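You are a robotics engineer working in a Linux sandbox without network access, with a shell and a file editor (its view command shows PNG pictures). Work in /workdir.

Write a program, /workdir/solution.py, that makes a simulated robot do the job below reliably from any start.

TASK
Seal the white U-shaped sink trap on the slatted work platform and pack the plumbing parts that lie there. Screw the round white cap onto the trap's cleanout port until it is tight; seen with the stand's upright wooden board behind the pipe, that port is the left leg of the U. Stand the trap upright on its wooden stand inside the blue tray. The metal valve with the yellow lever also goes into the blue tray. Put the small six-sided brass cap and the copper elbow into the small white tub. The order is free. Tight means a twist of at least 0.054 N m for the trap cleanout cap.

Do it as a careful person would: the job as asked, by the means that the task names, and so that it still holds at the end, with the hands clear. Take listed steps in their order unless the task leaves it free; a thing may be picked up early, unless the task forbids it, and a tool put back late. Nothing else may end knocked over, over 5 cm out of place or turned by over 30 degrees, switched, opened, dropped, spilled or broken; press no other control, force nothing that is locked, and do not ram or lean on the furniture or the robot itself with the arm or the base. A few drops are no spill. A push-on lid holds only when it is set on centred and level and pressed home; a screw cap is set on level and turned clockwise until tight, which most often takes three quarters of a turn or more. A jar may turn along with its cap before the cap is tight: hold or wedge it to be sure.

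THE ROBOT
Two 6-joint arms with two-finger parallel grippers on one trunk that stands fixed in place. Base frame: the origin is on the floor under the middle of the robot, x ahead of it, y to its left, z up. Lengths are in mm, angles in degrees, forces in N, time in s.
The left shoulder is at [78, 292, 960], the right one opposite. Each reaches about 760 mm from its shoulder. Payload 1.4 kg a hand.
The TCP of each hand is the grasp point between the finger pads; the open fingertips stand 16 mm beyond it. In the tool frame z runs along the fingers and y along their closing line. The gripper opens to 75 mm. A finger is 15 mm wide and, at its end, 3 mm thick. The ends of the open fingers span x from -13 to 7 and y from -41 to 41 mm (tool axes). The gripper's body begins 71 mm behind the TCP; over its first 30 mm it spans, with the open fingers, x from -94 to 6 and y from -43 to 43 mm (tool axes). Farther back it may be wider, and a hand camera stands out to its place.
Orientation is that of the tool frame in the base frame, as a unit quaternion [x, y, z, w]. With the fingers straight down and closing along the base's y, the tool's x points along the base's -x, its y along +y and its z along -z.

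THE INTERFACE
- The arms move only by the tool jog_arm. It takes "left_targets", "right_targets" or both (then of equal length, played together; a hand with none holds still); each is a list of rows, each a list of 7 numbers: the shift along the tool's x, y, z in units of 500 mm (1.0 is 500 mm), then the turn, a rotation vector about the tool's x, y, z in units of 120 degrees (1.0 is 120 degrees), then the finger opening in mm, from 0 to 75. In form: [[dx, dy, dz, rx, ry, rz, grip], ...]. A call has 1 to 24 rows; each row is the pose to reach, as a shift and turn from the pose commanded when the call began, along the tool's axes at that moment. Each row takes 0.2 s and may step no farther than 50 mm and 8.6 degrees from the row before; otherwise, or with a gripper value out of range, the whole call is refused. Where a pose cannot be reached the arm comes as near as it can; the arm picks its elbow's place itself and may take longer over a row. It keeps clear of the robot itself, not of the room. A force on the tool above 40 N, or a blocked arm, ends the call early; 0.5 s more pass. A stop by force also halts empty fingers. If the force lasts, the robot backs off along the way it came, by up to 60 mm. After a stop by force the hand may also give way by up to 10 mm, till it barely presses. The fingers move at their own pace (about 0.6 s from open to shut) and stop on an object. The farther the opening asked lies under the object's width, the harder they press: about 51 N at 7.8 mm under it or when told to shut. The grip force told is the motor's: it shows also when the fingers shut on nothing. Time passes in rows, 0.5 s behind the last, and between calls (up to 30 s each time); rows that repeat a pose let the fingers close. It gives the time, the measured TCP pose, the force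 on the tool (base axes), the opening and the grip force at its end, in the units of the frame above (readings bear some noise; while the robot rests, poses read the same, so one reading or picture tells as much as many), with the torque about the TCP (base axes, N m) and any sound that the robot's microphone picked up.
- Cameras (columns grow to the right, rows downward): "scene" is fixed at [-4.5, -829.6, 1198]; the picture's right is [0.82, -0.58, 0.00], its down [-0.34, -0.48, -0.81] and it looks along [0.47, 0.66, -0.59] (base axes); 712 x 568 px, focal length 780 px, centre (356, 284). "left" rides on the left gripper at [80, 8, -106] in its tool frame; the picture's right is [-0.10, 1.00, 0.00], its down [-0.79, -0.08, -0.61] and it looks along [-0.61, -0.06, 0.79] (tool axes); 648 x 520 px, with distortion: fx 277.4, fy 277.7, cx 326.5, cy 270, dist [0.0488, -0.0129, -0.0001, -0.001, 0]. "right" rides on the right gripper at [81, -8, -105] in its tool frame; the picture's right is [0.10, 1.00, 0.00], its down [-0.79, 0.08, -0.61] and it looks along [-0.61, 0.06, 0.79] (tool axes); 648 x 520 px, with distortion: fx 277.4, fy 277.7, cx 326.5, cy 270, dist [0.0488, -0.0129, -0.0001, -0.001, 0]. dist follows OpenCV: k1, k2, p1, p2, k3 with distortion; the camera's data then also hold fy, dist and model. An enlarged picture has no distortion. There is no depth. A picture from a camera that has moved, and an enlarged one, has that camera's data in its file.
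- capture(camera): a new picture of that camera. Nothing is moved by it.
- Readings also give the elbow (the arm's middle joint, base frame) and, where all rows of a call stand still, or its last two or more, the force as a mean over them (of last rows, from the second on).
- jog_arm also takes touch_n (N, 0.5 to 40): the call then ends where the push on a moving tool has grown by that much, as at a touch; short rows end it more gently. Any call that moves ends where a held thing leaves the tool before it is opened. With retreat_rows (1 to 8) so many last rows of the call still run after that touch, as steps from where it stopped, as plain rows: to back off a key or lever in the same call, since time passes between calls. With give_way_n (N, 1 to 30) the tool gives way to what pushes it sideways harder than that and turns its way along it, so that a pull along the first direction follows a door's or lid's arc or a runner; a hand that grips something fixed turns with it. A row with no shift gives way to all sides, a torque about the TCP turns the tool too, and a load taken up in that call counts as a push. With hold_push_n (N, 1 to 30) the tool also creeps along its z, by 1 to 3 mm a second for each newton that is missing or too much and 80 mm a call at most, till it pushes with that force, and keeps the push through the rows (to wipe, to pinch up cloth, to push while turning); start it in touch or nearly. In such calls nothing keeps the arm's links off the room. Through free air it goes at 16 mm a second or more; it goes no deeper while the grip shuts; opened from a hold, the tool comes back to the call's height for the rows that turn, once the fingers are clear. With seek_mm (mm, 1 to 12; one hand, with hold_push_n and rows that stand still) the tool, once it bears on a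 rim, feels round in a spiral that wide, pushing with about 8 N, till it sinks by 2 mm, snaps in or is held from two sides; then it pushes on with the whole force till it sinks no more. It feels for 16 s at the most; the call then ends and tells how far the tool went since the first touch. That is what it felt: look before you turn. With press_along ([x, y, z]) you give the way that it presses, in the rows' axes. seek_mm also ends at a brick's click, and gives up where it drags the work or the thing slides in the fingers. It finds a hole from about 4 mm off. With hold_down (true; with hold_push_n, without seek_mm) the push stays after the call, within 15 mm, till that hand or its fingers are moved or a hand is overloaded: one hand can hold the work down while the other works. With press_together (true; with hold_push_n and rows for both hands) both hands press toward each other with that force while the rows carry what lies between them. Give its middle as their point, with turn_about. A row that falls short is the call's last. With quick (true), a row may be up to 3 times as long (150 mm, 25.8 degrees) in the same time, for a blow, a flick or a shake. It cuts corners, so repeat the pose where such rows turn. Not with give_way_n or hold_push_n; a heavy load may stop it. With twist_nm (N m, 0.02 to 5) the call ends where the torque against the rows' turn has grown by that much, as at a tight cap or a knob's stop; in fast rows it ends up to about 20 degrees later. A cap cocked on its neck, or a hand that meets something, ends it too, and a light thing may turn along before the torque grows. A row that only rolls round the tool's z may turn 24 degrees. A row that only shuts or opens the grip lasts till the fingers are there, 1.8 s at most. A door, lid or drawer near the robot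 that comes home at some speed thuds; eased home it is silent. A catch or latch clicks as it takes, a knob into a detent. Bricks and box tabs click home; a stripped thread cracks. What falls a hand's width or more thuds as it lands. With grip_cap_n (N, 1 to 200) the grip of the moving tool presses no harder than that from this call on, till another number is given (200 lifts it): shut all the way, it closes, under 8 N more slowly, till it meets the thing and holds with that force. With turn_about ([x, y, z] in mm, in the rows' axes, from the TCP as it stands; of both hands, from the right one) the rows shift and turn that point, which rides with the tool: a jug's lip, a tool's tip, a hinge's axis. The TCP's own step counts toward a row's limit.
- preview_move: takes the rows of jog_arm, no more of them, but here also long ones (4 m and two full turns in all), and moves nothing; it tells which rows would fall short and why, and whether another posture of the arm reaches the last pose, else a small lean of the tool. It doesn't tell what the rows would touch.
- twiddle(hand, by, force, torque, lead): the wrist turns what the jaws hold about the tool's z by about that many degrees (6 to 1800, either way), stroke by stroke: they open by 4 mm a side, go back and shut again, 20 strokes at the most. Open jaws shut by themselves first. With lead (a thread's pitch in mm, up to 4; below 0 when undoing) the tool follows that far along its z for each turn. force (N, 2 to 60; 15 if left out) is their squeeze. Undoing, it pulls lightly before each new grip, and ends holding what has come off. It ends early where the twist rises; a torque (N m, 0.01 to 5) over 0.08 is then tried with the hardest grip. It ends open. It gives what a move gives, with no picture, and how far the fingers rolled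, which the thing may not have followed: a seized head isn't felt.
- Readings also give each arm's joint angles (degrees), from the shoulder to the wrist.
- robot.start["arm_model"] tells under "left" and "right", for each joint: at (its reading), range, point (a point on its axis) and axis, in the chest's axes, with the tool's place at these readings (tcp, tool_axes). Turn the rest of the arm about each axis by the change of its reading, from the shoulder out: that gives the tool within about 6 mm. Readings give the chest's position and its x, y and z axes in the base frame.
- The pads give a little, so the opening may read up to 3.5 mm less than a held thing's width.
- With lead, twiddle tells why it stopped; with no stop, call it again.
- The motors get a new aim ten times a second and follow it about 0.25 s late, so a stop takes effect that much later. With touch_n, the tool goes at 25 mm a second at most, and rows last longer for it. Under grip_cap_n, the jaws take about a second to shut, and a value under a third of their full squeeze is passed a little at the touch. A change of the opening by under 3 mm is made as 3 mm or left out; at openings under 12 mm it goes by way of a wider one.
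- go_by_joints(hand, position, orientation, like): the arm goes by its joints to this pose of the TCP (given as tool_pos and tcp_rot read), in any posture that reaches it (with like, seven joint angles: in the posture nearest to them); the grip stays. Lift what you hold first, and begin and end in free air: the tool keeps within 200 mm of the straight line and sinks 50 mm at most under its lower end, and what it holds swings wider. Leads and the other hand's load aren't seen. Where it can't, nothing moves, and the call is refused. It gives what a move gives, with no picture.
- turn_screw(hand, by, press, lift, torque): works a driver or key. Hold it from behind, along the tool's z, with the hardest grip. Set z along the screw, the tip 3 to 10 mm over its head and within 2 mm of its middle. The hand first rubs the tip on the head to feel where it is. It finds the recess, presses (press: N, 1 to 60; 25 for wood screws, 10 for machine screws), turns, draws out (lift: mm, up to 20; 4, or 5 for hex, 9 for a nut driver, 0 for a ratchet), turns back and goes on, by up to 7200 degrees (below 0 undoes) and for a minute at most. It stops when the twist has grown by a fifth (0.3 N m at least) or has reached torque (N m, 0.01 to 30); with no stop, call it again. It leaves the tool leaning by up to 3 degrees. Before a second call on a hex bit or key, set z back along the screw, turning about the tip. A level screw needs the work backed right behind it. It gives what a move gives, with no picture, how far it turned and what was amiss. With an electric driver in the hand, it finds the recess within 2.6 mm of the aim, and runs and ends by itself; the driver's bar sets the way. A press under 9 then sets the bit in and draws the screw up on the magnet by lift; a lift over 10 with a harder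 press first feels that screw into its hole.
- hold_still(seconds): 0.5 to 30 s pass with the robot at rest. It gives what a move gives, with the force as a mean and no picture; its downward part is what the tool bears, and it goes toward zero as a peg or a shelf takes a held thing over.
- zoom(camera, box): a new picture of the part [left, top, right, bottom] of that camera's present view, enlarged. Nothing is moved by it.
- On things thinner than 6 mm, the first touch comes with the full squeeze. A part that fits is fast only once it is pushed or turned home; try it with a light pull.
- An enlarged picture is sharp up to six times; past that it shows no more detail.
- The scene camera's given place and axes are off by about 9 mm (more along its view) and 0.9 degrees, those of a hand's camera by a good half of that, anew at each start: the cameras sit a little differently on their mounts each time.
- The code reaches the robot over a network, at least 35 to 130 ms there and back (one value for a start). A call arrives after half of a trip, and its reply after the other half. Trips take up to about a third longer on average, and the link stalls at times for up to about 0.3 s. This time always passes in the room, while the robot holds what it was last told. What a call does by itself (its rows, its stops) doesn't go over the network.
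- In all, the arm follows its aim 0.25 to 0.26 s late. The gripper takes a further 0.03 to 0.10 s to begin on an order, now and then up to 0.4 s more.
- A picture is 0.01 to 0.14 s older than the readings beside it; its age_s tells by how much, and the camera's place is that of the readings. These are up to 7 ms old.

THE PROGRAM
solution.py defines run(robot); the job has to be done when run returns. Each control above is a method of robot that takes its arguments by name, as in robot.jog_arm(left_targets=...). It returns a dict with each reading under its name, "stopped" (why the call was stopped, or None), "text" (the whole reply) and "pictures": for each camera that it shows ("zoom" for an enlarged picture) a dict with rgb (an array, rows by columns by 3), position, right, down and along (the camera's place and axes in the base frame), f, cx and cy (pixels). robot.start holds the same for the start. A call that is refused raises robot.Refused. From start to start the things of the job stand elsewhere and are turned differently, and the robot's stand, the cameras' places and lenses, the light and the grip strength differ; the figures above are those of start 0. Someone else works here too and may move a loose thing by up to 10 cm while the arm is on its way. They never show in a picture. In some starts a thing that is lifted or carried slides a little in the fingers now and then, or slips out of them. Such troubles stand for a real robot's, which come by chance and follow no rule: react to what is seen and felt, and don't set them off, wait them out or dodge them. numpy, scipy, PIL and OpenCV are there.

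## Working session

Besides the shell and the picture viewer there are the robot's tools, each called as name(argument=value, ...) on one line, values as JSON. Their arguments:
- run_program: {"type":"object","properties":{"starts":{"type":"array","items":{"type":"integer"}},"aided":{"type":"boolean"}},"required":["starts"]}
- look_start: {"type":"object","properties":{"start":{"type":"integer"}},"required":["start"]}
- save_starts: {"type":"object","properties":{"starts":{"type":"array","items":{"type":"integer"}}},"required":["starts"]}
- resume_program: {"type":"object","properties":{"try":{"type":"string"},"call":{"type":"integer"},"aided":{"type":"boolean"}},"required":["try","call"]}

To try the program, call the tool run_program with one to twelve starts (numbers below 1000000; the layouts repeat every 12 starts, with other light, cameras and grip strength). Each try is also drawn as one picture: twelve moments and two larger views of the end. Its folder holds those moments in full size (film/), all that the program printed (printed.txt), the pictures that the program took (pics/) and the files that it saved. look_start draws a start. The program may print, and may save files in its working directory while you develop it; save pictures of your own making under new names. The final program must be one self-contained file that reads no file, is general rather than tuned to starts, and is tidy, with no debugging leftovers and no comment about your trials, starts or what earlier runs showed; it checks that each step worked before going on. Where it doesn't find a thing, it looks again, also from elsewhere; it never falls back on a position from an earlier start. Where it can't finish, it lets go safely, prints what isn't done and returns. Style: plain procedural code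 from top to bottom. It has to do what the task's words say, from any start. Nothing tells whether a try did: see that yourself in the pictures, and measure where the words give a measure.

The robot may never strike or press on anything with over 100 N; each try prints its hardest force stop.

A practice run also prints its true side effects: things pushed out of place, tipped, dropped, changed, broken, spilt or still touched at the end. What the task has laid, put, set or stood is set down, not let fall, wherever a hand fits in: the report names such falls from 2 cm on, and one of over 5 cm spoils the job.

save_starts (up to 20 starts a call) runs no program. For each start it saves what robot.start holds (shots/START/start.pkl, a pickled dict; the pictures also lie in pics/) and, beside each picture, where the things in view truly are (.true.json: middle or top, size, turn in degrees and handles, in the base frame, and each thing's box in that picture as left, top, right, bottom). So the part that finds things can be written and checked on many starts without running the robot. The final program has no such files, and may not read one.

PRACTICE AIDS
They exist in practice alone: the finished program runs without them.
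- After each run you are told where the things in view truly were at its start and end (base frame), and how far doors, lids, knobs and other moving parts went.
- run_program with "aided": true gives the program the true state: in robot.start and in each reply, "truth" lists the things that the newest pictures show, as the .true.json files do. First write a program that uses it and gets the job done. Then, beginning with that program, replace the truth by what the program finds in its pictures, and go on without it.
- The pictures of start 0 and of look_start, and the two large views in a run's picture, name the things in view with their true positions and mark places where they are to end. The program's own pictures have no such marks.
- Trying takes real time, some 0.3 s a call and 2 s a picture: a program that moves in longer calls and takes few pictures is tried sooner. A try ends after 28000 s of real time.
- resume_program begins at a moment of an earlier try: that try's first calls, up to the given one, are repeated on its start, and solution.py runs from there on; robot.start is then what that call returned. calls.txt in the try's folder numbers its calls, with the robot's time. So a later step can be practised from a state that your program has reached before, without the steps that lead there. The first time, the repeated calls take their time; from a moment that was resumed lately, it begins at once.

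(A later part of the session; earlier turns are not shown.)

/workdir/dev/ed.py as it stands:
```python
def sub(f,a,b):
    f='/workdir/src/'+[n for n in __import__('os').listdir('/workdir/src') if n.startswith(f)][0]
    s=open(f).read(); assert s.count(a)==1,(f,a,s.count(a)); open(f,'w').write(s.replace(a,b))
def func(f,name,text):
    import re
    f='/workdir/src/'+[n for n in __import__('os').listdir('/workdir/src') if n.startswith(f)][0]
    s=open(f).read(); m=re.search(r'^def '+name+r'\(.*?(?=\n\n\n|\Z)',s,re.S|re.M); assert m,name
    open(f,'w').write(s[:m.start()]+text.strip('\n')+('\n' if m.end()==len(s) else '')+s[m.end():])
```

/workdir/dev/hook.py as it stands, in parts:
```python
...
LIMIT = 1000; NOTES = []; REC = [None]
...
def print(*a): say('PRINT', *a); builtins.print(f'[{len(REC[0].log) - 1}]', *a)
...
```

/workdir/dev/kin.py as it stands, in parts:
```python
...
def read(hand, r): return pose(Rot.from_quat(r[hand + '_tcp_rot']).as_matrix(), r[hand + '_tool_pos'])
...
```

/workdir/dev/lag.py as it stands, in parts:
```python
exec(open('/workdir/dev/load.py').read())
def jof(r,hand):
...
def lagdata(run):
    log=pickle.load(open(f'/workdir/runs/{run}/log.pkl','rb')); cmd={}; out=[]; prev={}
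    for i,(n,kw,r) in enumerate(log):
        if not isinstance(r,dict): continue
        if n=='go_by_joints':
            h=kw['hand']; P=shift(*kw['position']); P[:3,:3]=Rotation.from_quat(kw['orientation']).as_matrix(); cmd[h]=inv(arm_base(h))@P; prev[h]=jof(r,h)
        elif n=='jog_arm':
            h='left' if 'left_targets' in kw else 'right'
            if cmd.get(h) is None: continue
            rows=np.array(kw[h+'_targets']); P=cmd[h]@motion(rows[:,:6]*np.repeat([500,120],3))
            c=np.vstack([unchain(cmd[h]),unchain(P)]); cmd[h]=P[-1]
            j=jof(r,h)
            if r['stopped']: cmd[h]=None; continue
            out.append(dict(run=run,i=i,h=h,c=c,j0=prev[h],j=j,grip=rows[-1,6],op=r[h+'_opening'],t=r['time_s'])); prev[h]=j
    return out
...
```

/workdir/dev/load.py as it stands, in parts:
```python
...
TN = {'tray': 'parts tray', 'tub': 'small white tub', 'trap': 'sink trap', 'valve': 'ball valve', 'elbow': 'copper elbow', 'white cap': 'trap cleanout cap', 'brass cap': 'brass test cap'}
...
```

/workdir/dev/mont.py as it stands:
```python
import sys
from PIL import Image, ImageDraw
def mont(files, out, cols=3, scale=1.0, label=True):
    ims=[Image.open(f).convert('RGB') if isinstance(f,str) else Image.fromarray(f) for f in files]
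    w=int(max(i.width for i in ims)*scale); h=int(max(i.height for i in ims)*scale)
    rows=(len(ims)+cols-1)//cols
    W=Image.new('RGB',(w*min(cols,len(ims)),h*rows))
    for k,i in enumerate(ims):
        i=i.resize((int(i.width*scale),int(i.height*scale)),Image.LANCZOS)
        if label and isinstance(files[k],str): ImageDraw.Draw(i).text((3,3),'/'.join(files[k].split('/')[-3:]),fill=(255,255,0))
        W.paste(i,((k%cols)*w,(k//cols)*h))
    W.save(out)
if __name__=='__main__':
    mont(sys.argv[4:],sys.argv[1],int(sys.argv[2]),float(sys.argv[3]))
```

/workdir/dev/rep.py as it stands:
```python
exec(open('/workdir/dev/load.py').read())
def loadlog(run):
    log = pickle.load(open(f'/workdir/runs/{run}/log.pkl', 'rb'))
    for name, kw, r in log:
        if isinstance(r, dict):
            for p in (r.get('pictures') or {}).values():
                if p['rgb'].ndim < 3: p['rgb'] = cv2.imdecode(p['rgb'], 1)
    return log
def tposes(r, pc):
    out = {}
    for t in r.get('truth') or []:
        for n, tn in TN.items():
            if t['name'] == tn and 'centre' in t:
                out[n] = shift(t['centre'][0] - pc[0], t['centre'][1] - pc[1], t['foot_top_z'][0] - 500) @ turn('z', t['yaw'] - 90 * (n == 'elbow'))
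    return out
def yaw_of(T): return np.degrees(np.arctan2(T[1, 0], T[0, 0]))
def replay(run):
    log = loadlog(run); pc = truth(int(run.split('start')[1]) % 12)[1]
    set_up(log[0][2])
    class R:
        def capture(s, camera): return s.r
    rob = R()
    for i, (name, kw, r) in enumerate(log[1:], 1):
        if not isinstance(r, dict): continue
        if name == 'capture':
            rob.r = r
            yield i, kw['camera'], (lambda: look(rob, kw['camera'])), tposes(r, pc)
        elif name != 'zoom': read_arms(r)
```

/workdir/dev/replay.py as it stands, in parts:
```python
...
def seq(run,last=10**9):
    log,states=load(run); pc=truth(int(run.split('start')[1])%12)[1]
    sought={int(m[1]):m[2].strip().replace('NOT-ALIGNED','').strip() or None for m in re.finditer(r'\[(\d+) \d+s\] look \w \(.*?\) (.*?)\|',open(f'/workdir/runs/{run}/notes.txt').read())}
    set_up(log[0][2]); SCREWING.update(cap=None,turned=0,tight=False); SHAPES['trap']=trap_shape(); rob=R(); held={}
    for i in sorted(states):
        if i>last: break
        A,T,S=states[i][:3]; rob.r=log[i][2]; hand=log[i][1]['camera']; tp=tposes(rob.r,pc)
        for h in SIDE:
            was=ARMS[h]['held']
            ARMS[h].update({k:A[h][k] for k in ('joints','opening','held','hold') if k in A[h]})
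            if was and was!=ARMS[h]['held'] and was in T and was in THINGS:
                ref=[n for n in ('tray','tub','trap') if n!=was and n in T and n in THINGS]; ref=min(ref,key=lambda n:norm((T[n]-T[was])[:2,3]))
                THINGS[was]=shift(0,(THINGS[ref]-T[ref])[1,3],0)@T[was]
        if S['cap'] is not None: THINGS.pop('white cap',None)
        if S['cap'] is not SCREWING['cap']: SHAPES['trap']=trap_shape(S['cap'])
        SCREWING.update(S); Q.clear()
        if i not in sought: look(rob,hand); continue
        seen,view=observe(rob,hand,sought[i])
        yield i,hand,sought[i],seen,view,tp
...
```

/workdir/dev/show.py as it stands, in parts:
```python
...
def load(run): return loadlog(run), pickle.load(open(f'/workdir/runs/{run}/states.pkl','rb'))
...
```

run_program(starts=[24,25,26,27,28,29,30,31,32,33,34,35], aided=true)

```text
start 24: the program ran to its end; ended at 1001 s after 416 calls; force stops 0; side effects: none; picture: runs/017_start24/film.png
truly, at the start (base frame, mm): sink trap middle [451.0, -105.0, 565.0], turned -79.0 degrees; parts tray top [581.0, -391.0, 503.0], turned -78.0 degrees; brass test cap middle [356.0, 226.0, 510.0], turned 83.0 degrees; small white tub middle [636.0, 260.0, 525.0], turned 179.0 degrees; copper elbow middle [371.0, 144.0, 512.0], turned -54.0 degrees; ball valve middle [564.0, 124.0, 522.0], turned -19.0 degrees; parts tray middle [581.0, -391.0, 530.0], turned -78.0 degrees; trap cleanout cap middle [420.0, 30.0, 509.0], turned 0.0 degrees; ball valve lever middle [578.0, 119.0, 548.0], turned to 0.0 degrees (shut 90.0, open 0.0); work platform middle [503.0, -51.0, 460.0], turned 90.0 degrees
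truly, at the end (base frame, mm): sink trap middle [560.0, -360.0, 569.0], turned -78.0 degrees; parts tray top [581.0, -391.0, 503.0], turned -78.0 degrees; brass test cap middle [651.0, 271.0, 514.0], turned -64.0 degrees; small white tub middle [635.0, 261.0, 525.0], turned 178.0 degrees; copper elbow middle [613.0, 271.0, 516.0], turned -102.0 degrees; ball valve middle [610.0, -464.0, 526.0], turned -2.0 degrees; parts tray middle [581.0, -391.0, 530.0], turned -78.0 degrees; trap cleanout cap middle [558.0, -353.0, 643.0], turned 109.0 degrees; work platform middle [503.0, -51.0, 460.0], turned 90.0 degrees
truly, parts that move: ball valve lever turns from 90 (shut) to 0 (open) degrees: 0 at the start, 0 to 0 on the way, 0 at the end; work platform far legs turns from 0 (shut) to 104 (open) degrees: -0 at the start, -0 to -0 on the way, -0 at the end; inner pantry tall left door turns from 0 (shut) to 95 (open) degrees: 0 at the start, 0 to 0 on the way, 0 at the end; inner pantry tall right door turns from 0 (shut) to 95 (open) degrees: 0 at the start, 0 to 0 on the way, 0 at the end; slim return base door turns from 0 (shut) to 105 (open) degrees: 0 at the start, 0 to 0 on the way, 0 at the end; work platform near legs turns from 0 (shut) to 104 (open) degrees: -0 at the start, -0 to -0 on the way, -0 at the end; outer pantry tall right door turns from 0 (shut) to 95 (open) degrees: 0 at the start, 0 to 0 on the way, 0 at the end
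[64] Trouble: the brass cap has to be taken another way
[73] Trouble: the brass cap has to be taken another way
[322] Trouble: the valve is not found
[364] Trouble: the valve is not found
[406] Trouble: the valve is not found
[416] DEV LIMIT
turned 540 tight True real 1439 cpu 128

start 25: the program ran to its end; ended at 485 s after 222 calls; force stops 0; side effects: none; picture: runs/017_start25/film.png
truly, at the start (base frame, mm): sink trap middle [541.0, -108.0, 565.0], turned -69.0 degrees; parts tray top [583.0, -265.0, 503.0], turned -178.0 degrees; brass test cap middle [452.0, 134.0, 510.0], turned -178.0 degrees; small white tub middle [594.0, 250.0, 525.0], turned 141.0 degrees; copper elbow middle [469.0, 357.0, 513.0], turned -169.0 degrees; ball valve middle [565.0, 50.0, 522.0], turned 56.0 degrees; parts tray middle [583.0, -265.0, 530.0], turned -178.0 degrees; trap cleanout cap middle [420.0, 30.0, 509.0], turned 0.0 degrees; work platform middle [503.0, -51.0, 460.0], turned 90.0 degrees; ball valve lever middle [573.0, 62.0, 548.0], turned to 0.0 degrees (shut 90.0, open 0.0)
truly, at the end (base frame, mm): sink trap middle [611.0, -279.0, 569.0], turned -177.0 degrees; parts tray top [583.0, -265.0, 503.0], turned -178.0 degrees; brass test cap middle [585.0, 279.0, 514.0], turned -22.0 degrees; small white tub middle [591.0, 254.0, 525.0], turned 144.0 degrees; copper elbow middle [587.0, 247.0, 516.0], turned -48.0 degrees; ball valve middle [515.0, -246.0, 526.0], turned 91.0 degrees; parts tray middle [583.0, -265.0, 530.0], turned -178.0 degrees; ball valve lever middle [515.0, -231.0, 552.0], turned to 0.0 degrees (shut 90.0, open 0.0); trap cleanout cap middle [618.0, -279.0, 643.0], turned 2.0 degrees
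truly, parts that move: ball valve lever turns from 90 (shut) to 0 (open) degrees: 0 at the start, 0 to 0 on the way, 0 at the end; work platform far legs turns from 0 (shut) to 104 (open) degrees: -0 at the start, -0 to -0 on the way, -0 at the end; inner pantry tall left door turns from 0 (shut) to 95 (open) degrees: 0 at the start, 0 to 0 on the way, 0 at the end; outer pantry tall left door turns from 0 (shut) to 95 (open) degrees: 0 at the start, 0 to 0 on the way, 0 at the end
[222] All done.
turned 540 tight True real 1032 cpu 59

start 26: the program ran to its end; ended at 571 s after 262 calls; force stops 0; side effects: none; picture: runs/017_start26/film.png
truly, at the start (base frame, mm): sink trap middle [568.0, -11.0, 565.0], turned 150.0 degrees; parts tray top [472.0, -216.0, 503.0], turned -170.0 degrees; brass test cap middle [544.0, 198.0, 510.0], turned 82.0 degrees; small white tub middle [583.0, 405.0, 525.0], turned 108.0 degrees; copper elbow middle [444.0, 351.0, 512.0], turned -161.0 degrees; ball valve middle [526.0, 130.0, 522.0], turned -18.0 degrees; parts tray middle [472.0, -216.0, 530.0], turned -170.0 degrees; ball valve lever middle [540.0, 125.0, 548.0], turned to 0.0 degrees (shut 90.0, open 0.0); trap cleanout cap middle [420.0, 80.0, 509.0], turned 0.0 degrees; work platform middle [503.0, -1.0, 460.0], turned 90.0 degrees
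truly, at the end (base frame, mm): sink trap middle [502.0, -226.0, 569.0], turned -171.0 degrees; parts tray top [472.0, -216.0, 503.0], turned -170.0 degrees; brass test cap middle [580.0, 427.0, 514.0], turned 163.0 degrees; small white tub middle [583.0, 405.0, 525.0], turned 108.0 degrees; copper elbow middle [585.0, 387.0, 516.0], turned -177.0 degrees; ball valve middle [399.0, -221.0, 526.0], turned 85.0 degrees; parts tray middle [472.0, -216.0, 530.0], turned -170.0 degrees; trap cleanout cap middle [510.0, -225.0, 643.0], turned 9.0 degrees; ball valve lever middle [401.0, -206.0, 552.0], turned to 0.0 degrees (shut 90.0, open 0.0)
truly, parts that move: ball valve lever turns from 90 (shut) to 0 (open) degrees: 0 at the start, 0 to 0 on the way, 0 at the end; work platform far legs turns from 0 (shut) to 104 (open) degrees: -0 at the start, -0 to -0 on the way, -0 at the end; slim return base door turns from 0 (shut) to 105 (open) degrees: 0 at the start, 0 to 0 on the way, 0 at the end; inner pantry tall left door turns from 0 (shut) to 95 (open) degrees: 0 at the start, 0 to 0 on the way, 0 at the end; inner pantry tall right door turns from 0 (shut) to 95 (open) degrees: 0 at the start, 0 to 0 on the way, 0 at the end
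[262] All done.
turned 541 tight True real 1151 cpu 71

start 27: the program ran to its end; ended at 616 s after 287 calls; force stops 0; side effects: none; picture: runs/017_start27/film.png
truly, at the start (base frame, mm): sink trap middle [425.0, -57.0, 565.0], turned -98.0 degrees; parts tray top [554.0, -365.0, 503.0], turned -18.0 degrees; brass test cap middle [436.0, 229.0, 510.0], turned -55.0 degrees; small white tub middle [561.0, 353.0, 525.0], turned -30.0 degrees; copper elbow middle [369.0, 318.0, 512.0], turned 41.0 degrees; ball valve middle [589.0, 174.0, 522.0], turned -167.0 degrees; parts tray middle [554.0, -365.0, 530.0], turned -18.0 degrees; trap cleanout cap middle [420.0, 80.0, 509.0], turned 0.0 degrees; ball valve lever middle [575.0, 171.0, 548.0], turned to 0.0 degrees (shut 90.0, open 0.0); work platform middle [503.0, -1.0, 460.0], turned 90.0 degrees
truly, at the end (base frame, mm): sink trap middle [573.0, -379.0, 569.0], turned 161.0 degrees; parts tray top [554.0, -365.0, 503.0], turned -18.0 degrees; brass test cap middle [537.0, 364.0, 514.0], turned 122.0 degrees; small white tub middle [564.0, 354.0, 525.0], turned -28.0 degrees; copper elbow middle [582.0, 353.0, 516.0], turned 152.0 degrees; ball valve middle [479.0, -317.0, 526.0], turned -99.0 degrees; parts tray middle [554.0, -365.0, 530.0], turned -18.0 degrees; ball valve lever middle [477.0, -331.0, 552.0], turned to 0.0 degrees (shut 90.0, open 0.0); trap cleanout cap middle [580.0, -381.0, 643.0], turned 17.0 degrees
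truly, parts that move: ball valve lever turns from 90 (shut) to 0 (open) degrees: 0 at the start, 0 to 0 on the way, 0 at the end; work platform far legs turns from 0 (shut) to 104 (open) degrees: -0 at the start, -0 to -0 on the way, -0 at the end; inner pantry tall right door turns from 0 (shut) to 95 (open) degrees: 0 at the start, 0 to 0 on the way, 0 at the end; work platform near legs turns from 0 (shut) to 104 (open) degrees: -0 at the start, -0 to -0 on the way, -0 at the end; outer pantry tall right door turns from 0 (shut) to 95 (open) degrees: 0 at the start, 0 to 0 on the way, 0 at the end
[28] Trouble: the left arm was held up (stopped in row 4 (left hand): the held thing left the tool; the commanded pose is now the measured one)
[287] All done.
turned 533 tight True real 1057 cpu 77

start 28: the program ran to its end; ended at 498 s after 235 calls; force stops 0; side effects: none; picture: runs/017_start28/film.png
truly, at the start (base frame, mm): sink trap middle [499.0, -101.0, 565.0], turned -102.0 degrees; parts tray top [425.0, -307.0, 503.0], turned 3.0 degrees; brass test cap middle [508.0, 75.0, 510.0], turned 35.0 degrees; small white tub middle [556.0, 376.0, 525.0], turned -149.0 degrees; copper elbow middle [443.0, 380.0, 512.0], turned 140.0 degrees; ball valve middle [639.0, 58.0, 522.0], turned 179.0 degrees; parts tray middle [425.0, -307.0, 530.0], turned 3.0 degrees; work platform middle [503.0, -51.0, 460.0], turned 90.0 degrees; trap cleanout cap middle [420.0, 30.0, 509.0], turned 0.0 degrees; ball valve lever middle [624.0, 58.0, 548.0], turned to -0.0 degrees (shut 90.0, open 0.0)
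truly, at the end (base frame, mm): sink trap middle [400.0, -307.0, 569.0], turned 2.0 degrees; brass test cap middle [574.0, 392.0, 514.0], turned 61.0 degrees; small white tub middle [556.0, 377.0, 525.0], turned -150.0 degrees; copper elbow middle [541.0, 360.0, 516.0], turned 31.0 degrees; ball valve middle [509.0, -311.0, 526.0], turned -104.0 degrees; parts tray middle [425.0, -307.0, 530.0], turned 3.0 degrees; trap cleanout cap middle [392.0, -307.0, 643.0], turned -178.0 degrees; ball valve lever middle [505.0, -325.0, 552.0], turned to 0.0 degrees (shut 90.0, open 0.0)
truly, parts that move: ball valve lever turns from 90 (shut) to 0 (open) degrees: -0 at the start, -0 to -0 on the way, 0 at the end; work platform far legs turns from 0 (shut) to 104 (open) degrees: -0 at the start, -0 to -0 on the way, -0 at the end; slim return base door turns from 0 (shut) to 105 (open) degrees: 0 at the start, 0 to 0 on the way, 0 at the end; inner pantry tall left door turns from 0 (shut) to 95 (open) degrees: 0 at the start, 0 to 0 on the way, 0 at the end; inner pantry tall right door turns from 0 (shut) to 95 (open) degrees: 0 at the start, 0 to 0 on the way, 0 at the end; work platform near legs turns from 0 (shut) to 104 (open) degrees: -0 at the start, -0 to -0 on the way, -0 at the end
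[235] All done.
turned 540 tight True real 1021 cpu 69

start 29: the program ran to its end; ended at 512 s after 247 calls; force stops 0; side effects: none; picture: runs/017_start29/film.png
truly, at the start (base frame, mm): sink trap middle [595.0, -106.0, 565.0], turned 110.0 degrees; parts tray top [466.0, -370.0, 503.0], turned 117.0 degrees; brass test cap middle [359.0, 85.0, 510.0], turned 110.0 degrees; small white tub middle [618.0, 257.0, 525.0], turned -114.0 degrees; copper elbow middle [376.0, 165.0, 512.0], turned -124.0 degrees; ball valve middle [523.0, 100.0, 522.0], turned -137.0 degrees; parts tray middle [466.0, -370.0, 530.0], turned 117.0 degrees; ball valve lever middle [512.0, 90.0, 548.0], turned to 0.0 degrees (shut 90.0, open 0.0); trap cleanout cap middle [420.0, 30.0, 509.0], turned 0.0 degrees; work platform middle [503.0, -51.0, 460.0], turned 90.0 degrees
truly, at the end (base frame, mm): sink trap middle [460.0, -341.0, 569.0], turned -64.0 degrees; parts tray top [466.0, -370.0, 503.0], turned 117.0 degrees; brass test cap middle [639.0, 302.0, 514.0], turned 110.0 degrees; small white tub middle [626.0, 274.0, 525.0], turned -123.0 degrees; copper elbow middle [622.0, 257.0, 516.0], turned 135.0 degrees; ball valve middle [510.0, -434.0, 526.0], turned -167.0 degrees; parts tray middle [466.0, -370.0, 530.0], turned 117.0 degrees; trap cleanout cap middle [457.0, -334.0, 643.0], turned 116.0 degrees; ball valve lever middle [496.0, -437.0, 552.0], turned to 0.0 degrees (shut 90.0, open 0.0)
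truly, parts that move: ball valve lever turns from 90 (shut) to 0 (open) degrees: 0 at the start, 0 to 0 on the way, 0 at the end; work platform far legs turns from 0 (shut) to 104 (open) degrees: -0 at the start, -0 to -0 on the way, -0 at the end; inner pantry tall left door turns from 0 (shut) to 95 (open) degrees: 0 at the start, 0 to 0 on the way, 0 at the end; inner pantry tall right door turns from 0 (shut) to 95 (open) degrees: 0 at the start, 0 to 0 on the way, 0 at the end; slim return base door turns from 0 (shut) to 105 (open) degrees: 0 at the start, 0 to 0 on the way, 0 at the end; work platform near legs turns from 0 (shut) to 104 (open) degrees: -0 at the start, -0 to -0 on the way, -0 at the end; outer pantry tall left door turns from 0 (shut) to 95 (open) degrees: 0 at the start, 0 to 0 on the way, 0 at the end
[49] Trouble: the fingers have not got hold of the brass cap
[86] Trouble: the brass cap is not where it was
[247] All done.
turned 540 tight True real 1035 cpu 62

start 30: the program ran to its end; ended at 476 s after 212 calls; force stops 0; side effects: none; picture: runs/017_start30/film.png
truly, at the start (base frame, mm): sink trap middle [514.0, -152.0, 565.0], turned 117.0 degrees; parts tray top [518.0, -398.0, 503.0], turned 172.0 degrees; brass test cap middle [510.0, 91.0, 510.0], turned 110.0 degrees; small white tub middle [526.0, 272.0, 525.0], turned 33.0 degrees; copper elbow middle [371.0, 230.0, 512.0], turned -153.0 degrees; ball valve middle [634.0, 32.0, 522.0], turned -2.0 degrees; parts tray middle [518.0, -398.0, 530.0], turned 172.0 degrees; trap cleanout cap middle [420.0, 30.0, 509.0], turned 0.0 degrees; ball valve lever middle [649.0, 31.0, 548.0], turned to 0.0 degrees (shut 90.0, open 0.0); work platform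 middle [503.0, -51.0, 460.0], turned 90.0 degrees
truly, at the end (base frame, mm): sink trap middle [545.0, -411.0, 569.0], turned 173.0 degrees; parts tray top [518.0, -398.0, 503.0], turned 172.0 degrees; brass test cap middle [546.0, 287.0, 514.0], turned 126.0 degrees; small white tub middle [526.0, 272.0, 525.0], turned 33.0 degrees; copper elbow middle [506.0, 270.0, 516.0], turned 113.0 degrees; ball valve middle [447.0, -381.0, 526.0], turned 66.0 degrees; parts tray middle [518.0, -398.0, 530.0], turned 172.0 degrees; ball valve lever middle [453.0, -368.0, 552.0], turned to 0.0 degrees (shut 90.0, open 0.0); trap cleanout cap middle [552.0, -412.0, 643.0], turned -7.0 degrees
truly, parts that move: ball valve lever turns from 90 (shut) to 0 (open) degrees: 0 at the start, 0 to 0 on the way, 0 at the end; work platform far legs turns from 0 (shut) to 104 (open) degrees: -0 at the start, -0 to -0 on the way, -0 at the end; inner pantry tall right door turns from 0 (shut) to 95 (open) degrees: 0 at the start, 0 to 0 on the way, 0 at the end; work platform near legs turns from 0 (shut) to 104 (open) degrees: -0 at the start, -0 to -0 on the way, -0 at the end
[212] All done.
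turned 539 tight True real 917 cpu 65

start 31: the program ran to its end; ended at 518 s after 245 calls; force stops 0; side effects: none; picture: runs/017_start31/film.png
truly, at the start (base frame, mm): sink trap middle [463.0, -151.0, 565.0], turned -106.0 degrees; parts tray top [644.0, -340.0, 503.0], turned 179.0 degrees; brass test cap middle [511.0, 80.0, 510.0], turned 71.0 degrees; small white tub middle [631.0, 307.0, 525.0], turned 31.0 degrees; copper elbow middle [485.0, 183.0, 512.0], turned 54.0 degrees; ball valve middle [663.0, 61.0, 522.0], turned -121.0 degrees; parts tray middle [644.0, -340.0, 530.0], turned 179.0 degrees; trap cleanout cap middle [470.0, -20.0, 509.0], turned 0.0 degrees; ball valve lever middle [655.0, 48.0, 548.0], turned to 0.0 degrees (shut 90.0, open 0.0); work platform middle [553.0, -101.0, 460.0], turned 90.0 degrees
truly, at the end (base frame, mm): sink trap middle [669.0, -342.0, 569.0], turned 176.0 degrees; parts tray top [640.0, -339.0, 503.0], turned 178.0 degrees; brass test cap middle [651.0, 317.0, 514.0], turned 105.0 degrees; small white tub middle [629.0, 309.0, 525.0], turned 30.0 degrees; copper elbow middle [614.0, 295.0, 516.0], turned -150.0 degrees; ball valve middle [569.0, -310.0, 526.0], turned -122.0 degrees; parts tray middle [640.0, -339.0, 530.0], turned 178.0 degrees; ball valve lever middle [562.0, -323.0, 552.0], turned to 0.0 degrees (shut 90.0, open 0.0)
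truly, parts that move: ball valve lever turns from 90 (shut) to 0 (open) degrees: 0 at the start, 0 to 0 on the way, 0 at the end; work platform far legs turns from 0 (shut) to 104 (open) degrees: -0 at the start, -0 to -0 on the way, -0 at the end; slim return base door turns from 0 (shut) to 105 (open) degrees: 0 at the start, 0 to 0 on the way, 0 at the end; inner pantry tall left door turns from 0 (shut) to 95 (open) degrees: 0 at the start, 0 to 0 on the way, 0 at the end; inner pantry tall right door turns from 0 (shut) to 95 (open) degrees: 0 at the start, 0 to 0 on the way, 0 at the end; outer pantry tall left door turns from 0 (shut) to 95 (open) degrees: 0 at the start, 0 to 0 on the way, 0 at the end
[111] Trouble: the white cap has to be taken another way
[200] Trouble: the trap has to be taken another way
[206] Trouble: the trap has to be taken another way
[245] All done.
turned 538 tight True real 978 cpu 76

start 32: the program ran to its end; ended at 475 s after 223 calls; force stops 0; side effects: none; picture: runs/017_start32/film.png
truly, at the start (base frame, mm): sink trap middle [501.0, -59.0, 565.0], turned -76.0 degrees; parts tray top [556.0, -377.0, 503.0], turned 115.0 degrees; brass test cap middle [362.0, 195.0, 510.0], turned -170.0 degrees; small white tub middle [555.0, 302.0, 525.0], turned -110.0 degrees; copper elbow middle [444.0, 212.0, 512.0], turned -148.0 degrees; ball valve middle [583.0, 105.0, 522.0], turned 32.0 degrees; parts tray middle [556.0, -377.0, 530.0], turned 115.0 degrees; trap cleanout cap middle [420.0, 80.0, 509.0], turned 0.0 degrees; ball valve lever middle [596.0, 113.0, 548.0], turned to 0.0 degrees (shut 90.0, open 0.0); work platform middle [503.0, -1.0, 460.0], turned 90.0 degrees
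truly, at the end (base frame, mm): sink trap middle [533.0, -354.0, 569.0], turned -65.0 degrees; parts tray top [556.0, -377.0, 503.0], turned 115.0 degrees; brass test cap middle [531.0, 279.0, 514.0], turned -82.0 degrees; small white tub middle [551.0, 301.0, 525.0], turned -113.0 degrees; copper elbow middle [556.0, 321.0, 516.0], turned -113.0 degrees; ball valve middle [588.0, -446.0, 526.0], turned 10.0 degrees; parts tray middle [556.0, -377.0, 530.0], turned 115.0 degrees; trap cleanout cap middle [530.0, -347.0, 643.0], turned 115.0 degrees; ball valve lever middle [603.0, -444.0, 552.0], turned to 0.0 degrees (shut 90.0, open 0.0)
truly, parts that move: ball valve lever turns from 90 (shut) to 0 (open) degrees: 0 at the start, 0 to 0 on the way, 0 at the end; work platform far legs turns from 0 (shut) to 104 (open) degrees: -0 at the start, -0 to -0 on the way, -0 at the end; work platform near legs turns from 0 (shut) to 104 (open) degrees: -0 at the start, -0 to -0 on the way, -0 at the end; outer pantry tall right door turns from 0 (shut) to 95 (open) degrees: 0 at the start, 0 to 0 on the way, 0 at the end
[223] All done.
turned 540 tight True real 1032 cpu 66

start 33: the program ran to its end; ended at 453 s after 213 calls; force stops 0; side effects: none; picture: runs/017_start33/film.png
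truly, at the start (base frame, mm): sink trap middle [550.0, -98.0, 565.0], turned 65.0 degrees; parts tray top [428.0, -443.0, 503.0], turned 73.0 degrees; brass test cap middle [412.0, 53.0, 510.0], turned 144.0 degrees; small white tub middle [488.0, 199.0, 525.0], turned 89.0 degrees; copper elbow middle [406.0, 175.0, 512.0], turned -5.0 degrees; ball valve middle [489.0, 100.0, 522.0], turned -176.0 degrees; parts tray middle [428.0, -443.0, 530.0], turned 73.0 degrees; ball valve lever middle [474.0, 99.0, 548.0], turned to 0.0 degrees (shut 90.0, open 0.0); trap cleanout cap middle [420.0, -20.0, 509.0], turned 0.0 degrees; work platform middle [503.0, -101.0, 460.0], turned 90.0 degrees
truly, at the end (base frame, mm): sink trap middle [425.0, -412.0, 569.0], turned -106.0 degrees; brass test cap middle [487.0, 175.0, 514.0], turned -130.0 degrees; small white tub middle [488.0, 199.0, 525.0], turned 89.0 degrees; copper elbow middle [493.0, 218.0, 516.0], turned -1.0 degrees; ball valve middle [429.0, -532.0, 526.0], turned 148.0 degrees; parts tray middle [428.0, -443.0, 530.0], turned 74.0 degrees; trap cleanout cap middle [428.0, -405.0, 643.0], turned 82.0 degrees; ball valve lever middle [417.0, -524.0, 552.0], turned to 0.0 degrees (shut 90.0, open 0.0)
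truly, parts that move: ball valve lever turns from 90 (shut) to 0 (open) degrees: 0 at the start, 0 to 0 on the way, 0 at the end; work platform far legs turns from 0 (shut) to 104 (open) degrees: -0 at the start, -0 to -0 on the way, -0 at the end; work platform near legs turns from 0 (shut) to 104 (open) degrees: 0 at the start, 0 to 0 on the way, -0 at the end
[213] All done.
turned 540 tight True real 972 cpu 56

start 34: the program ran to its end; ended at 506 s after 251 calls; force stops 0; side effects: none; picture: runs/017_start34/film.png
truly, at the start (base frame, mm): sink trap middle [511.0, -105.0, 565.0], turned 42.0 degrees; parts tray top [536.0, -336.0, 503.0], turned 8.0 degrees; brass test cap middle [304.0, 196.0, 510.0], turned -27.0 degrees; small white tub middle [413.0, 278.0, 525.0], turned -27.0 degrees; copper elbow middle [375.0, 108.0, 512.0], turned -129.0 degrees; ball valve middle [563.0, 92.0, 522.0], turned -157.0 degrees; parts tray middle [536.0, -336.0, 530.0], turned 8.0 degrees; ball valve lever middle [549.0, 86.0, 548.0], turned to -0.0 degrees (shut 90.0, open 0.0); trap cleanout cap middle [370.0, -20.0, 509.0], turned 0.0 degrees; work platform middle [453.0, -101.0, 460.0], turned 90.0 degrees
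truly, at the end (base frame, mm): sink trap middle [557.0, -322.0, 569.0], turned -173.0 degrees; parts tray top [536.0, -336.0, 503.0], turned 7.0 degrees; brass test cap middle [386.0, 282.0, 514.0], turned 94.0 degrees; small white tub middle [413.0, 278.0, 525.0], turned -27.0 degrees; copper elbow middle [426.0, 275.0, 516.0], turned -117.0 degrees; ball valve middle [451.0, -365.0, 526.0], turned 84.0 degrees; parts tray middle [536.0, -336.0, 530.0], turned 7.0 degrees; ball valve lever middle [453.0, -350.0, 552.0], turned to 0.0 degrees (shut 90.0, open 0.0); trap cleanout cap middle [565.0, -321.0, 643.0], turned 8.0 degrees
truly, parts that move: ball valve lever turns from 90 (shut) to 0 (open) degrees: -0 at the start, -0 to -0 on the way, 0 at the end; work platform far legs turns from 0 (shut) to 104 (open) degrees: -0 at the start, -0 to -0 on the way, -0 at the end; inner pantry tall right door turns from 0 (shut) to 95 (open) degrees: 0 at the start, 0 to 0 on the way, 0 at the end; outer pantry tall left door turns from 0 (shut) to 95 (open) degrees: 0 at the start, 0 to 0 on the way, 0 at the end
[32] Trouble: the left arm was held up (stopped in row 6 (left hand): the held thing left the tool; the commanded pose is now the measured one)
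[251] All done.
turned 539 tight True real 1055 cpu 69

start 35: the program ran to its end; ended at 461 s after 215 calls; force stops 0; side effects: none; picture: runs/017_start35/film.png
truly, at the start (base frame, mm): sink trap middle [385.0, -116.0, 565.0], turned -12.0 degrees; parts tray top [479.0, -328.0, 503.0], turned 13.0 degrees; brass test cap middle [305.0, 124.0, 510.0], turned -97.0 degrees; small white tub middle [345.0, 264.0, 525.0], turned 0.0 degrees; copper elbow middle [335.0, 377.0, 513.0], turned 46.0 degrees; ball valve middle [549.0, 153.0, 522.0], turned 98.0 degrees; parts tray middle [479.0, -328.0, 530.0], turned 13.0 degrees; ball valve lever middle [547.0, 168.0, 548.0], turned to 0.0 degrees (shut 90.0, open 0.0); trap cleanout cap middle [370.0, 30.0, 509.0], turned 0.0 degrees; work platform middle [453.0, -51.0, 460.0], turned 90.0 degrees
truly, at the end (base frame, mm): sink trap middle [493.0, -323.0, 569.0], turned -168.0 degrees; parts tray top [470.0, -330.0, 503.0], turned 12.0 degrees; brass test cap middle [318.0, 264.0, 514.0], turned -89.0 degrees; small white tub middle [345.0, 264.0, 525.0], turned 0.0 degrees; copper elbow middle [362.0, 264.0, 517.0], turned -178.0 degrees; ball valve middle [385.0, -343.0, 526.0], turned 89.0 degrees; parts tray middle [470.0, -330.0, 530.0], turned 12.0 degrees; ball valve lever middle [385.0, -328.0, 552.0], turned to 0.0 degrees (shut 90.0, open 0.0); trap cleanout cap middle [500.0, -321.0, 643.0], turned 34.0 degrees
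truly, parts that move: ball valve lever turns from 90 (shut) to 0 (open) degrees: 0 at the start, 0 to 0 on the way, 0 at the end; work platform far legs turns from 0 (shut) to 104 (open) degrees: -0 at the start, -0 to -0 on the way, -0 at the end; inner pantry tall right door turns from 0 (shut) to 95 (open) degrees: 0 at the start, 0 to 0 on the way, 0 at the end; work platform near legs turns from 0 (shut) to 104 (open) degrees: -0 at the start, -0 to -0 on the way, -0 at the end
[215] All done.
turned 540 tight True real 860 cpu 69
```

```bash
cd /workdir
cat > dev/pushes.py <<'E'
# motions of things that are not held, slides of held things
exec(open('/workdir/dev/load.py').read())
import re
NT={v:k for k,v in TN.items()}
for run in sys.argv[1:]:
    run=run.rstrip('/').split('/')[-1]
    log=pickle.load(open(f'/workdir/runs/{run}/log.pkl','rb')); notes=open(f'/workdir/runs/{run}/notes.txt').read()
    held={}; cur=None; ev={}
    for m in re.finditer(r'\[(\d+) \d+s\] (TAKE (.*?) (?:left|right)|held|LET GO|PRINT Trouble: .*left the tool)',notes):
        if m[3]: nm=m[3]
        elif m[2]=='held': ev[int(m[1])+1]=nm
        elif m[2]=='LET GO': ev[int(m[1])+1]='-'+nm
        else: ev[int(m[1])]='-'+nm
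    last={}; out=[]; rel={}
    for i,(name,kw,r) in enumerate(log):
        if i in ev: cur=None if ev[i][0]=='-' else ev[i]; rel[ev[i].lstrip('-')]=i
        if not isinstance(r,dict): continue
        for t in r.get('truth') or []:
            if t['name'] in NT and 'centre' in t:
                n=NT[t['name']]; v=np.array(t['centre']+[t['yaw'],t.get('tilt',0)])
                if n in last and n!=cur and not (n=='white cap' and cur=='trap') and not (n=='trap' and cur=='white cap' and abs(v-last[n][1])[:3].max()<6):
                    d=v-last[n][1]; d[3]=(d[3]+180)%360-180
                    if abs(d[:3]).max()>3.5 or abs(d[3:]).max()>4: out.append(f"{i if last[n][0]==i-1 else str(last[n][0])+'-'+str(i)}{'R' if 0<=i-rel.get(n,-9)<3 else ''} {n[:5]} {d.astype(int).tolist()}".replace(', ',','))
                last[n]=i,v
    print(run,' | '.join(out))
E
python dev/pushes.py runs/017_*
```

```text
017_start24 36R elbow [-1,2,-7,6,-1] | 55R brass [-4,1,0,1,0] | 63 brass [38,-69,0,29,0] | 112R brass [0,0,-6,0,0] | 137R valve [2,1,-1,1,-5]
017_start25 35R elbow [2,3,-14,3,-8] | 55R brass [1,2,-13,2,-1]
017_start26 35R elbow [1,0,-6,0,-1] | 42 brass [-37,33,0,2,0] | 43 brass [-8,6,0,-1,0] | 44 brass [-5,5,0,1,0] | 59R brass [0,-1,-10,0,0]
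017_start27 28R brass [-27,13,-64,139,-2] | 90R brass [0,0,-6,0,0] | 134 valve [-4,1,0,2,1]
017_start28 60R brass [0,3,-6,0,-1]
017_start29 49 brass [13,8,0,-25,0] | 65 brass [4,3,2,-19,8] | 77 tub [16,17,0,-3,0] | 77 elbow [18,25,0,-6,0] | 78R brass [-3,4,-19,-14,-20] | 78 tub [-8,0,0,-5,0] | 78 elbow [-9,-5,0,-5,0]
017_start30 35R elbow [3,2,-7,-11,-2] | 53R brass [0,0,-5,0,0]
017_start31 39R elbow [-2,1,-14,0,-1] | 61R brass [0,0,-9,0,-1] | 80R valve [-1,0,-3,-2,-7] | 102R valve [-5,0,-5,0,-1] | 103 tray [-4,1,0,-1,0]
017_start32 58R brass [0,0,-12,0,-1]
017_start33 54R brass [-1,0,-6,0,0]
017_start34 23 elbow [31,-56,0,8,0] | 74R brass [0,0,-13,0,-1] | 106R valve [-1,2,-7,0,1]
017_start35 24 elbow [2,0,0,5,2] | 34R elbow [2,0,-2,1,-7] | 35R elbow [-2,1,1,0,9] | 53R brass [0,0,-6,0,-1] | 95 tray [-6,-1,0,0,0]
```

```bash
cd /workdir; ls; wc -l src/*; cat mk.sh; ls runs | tail -20
```

```text
dev
m.png
m0.png
m1.png
m2.png
mk.sh
mleft0.png
mleft1.png
mright0.png
mright1.png
pics
runs
shots
solution.py
src
start0
  307 src/a_geometry.py
  335 src/b_vision.py
  124 src/c_arm.py
  219 src/d_plan.py
  108 src/e_look.py
  397 src/f_task.py
 1490 total
#!/bin/sh
cd /workdir; if [ "$1" = final ]; then cat src/[a-z]_*.py > solution.py; else cat src/[a-z]_*.py dev/hook.py > solution.py; fi; python -c "import solution" && wc -l solution.py
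011_start11
012_start0
013_start0
014_start0
015_start9
016_start13
016_start14
016_start19
017_start24
017_start25
017_start26
017_start27
017_start28
017_start29
017_start30
017_start31
017_start32
017_start33
017_start34
017_start35
```

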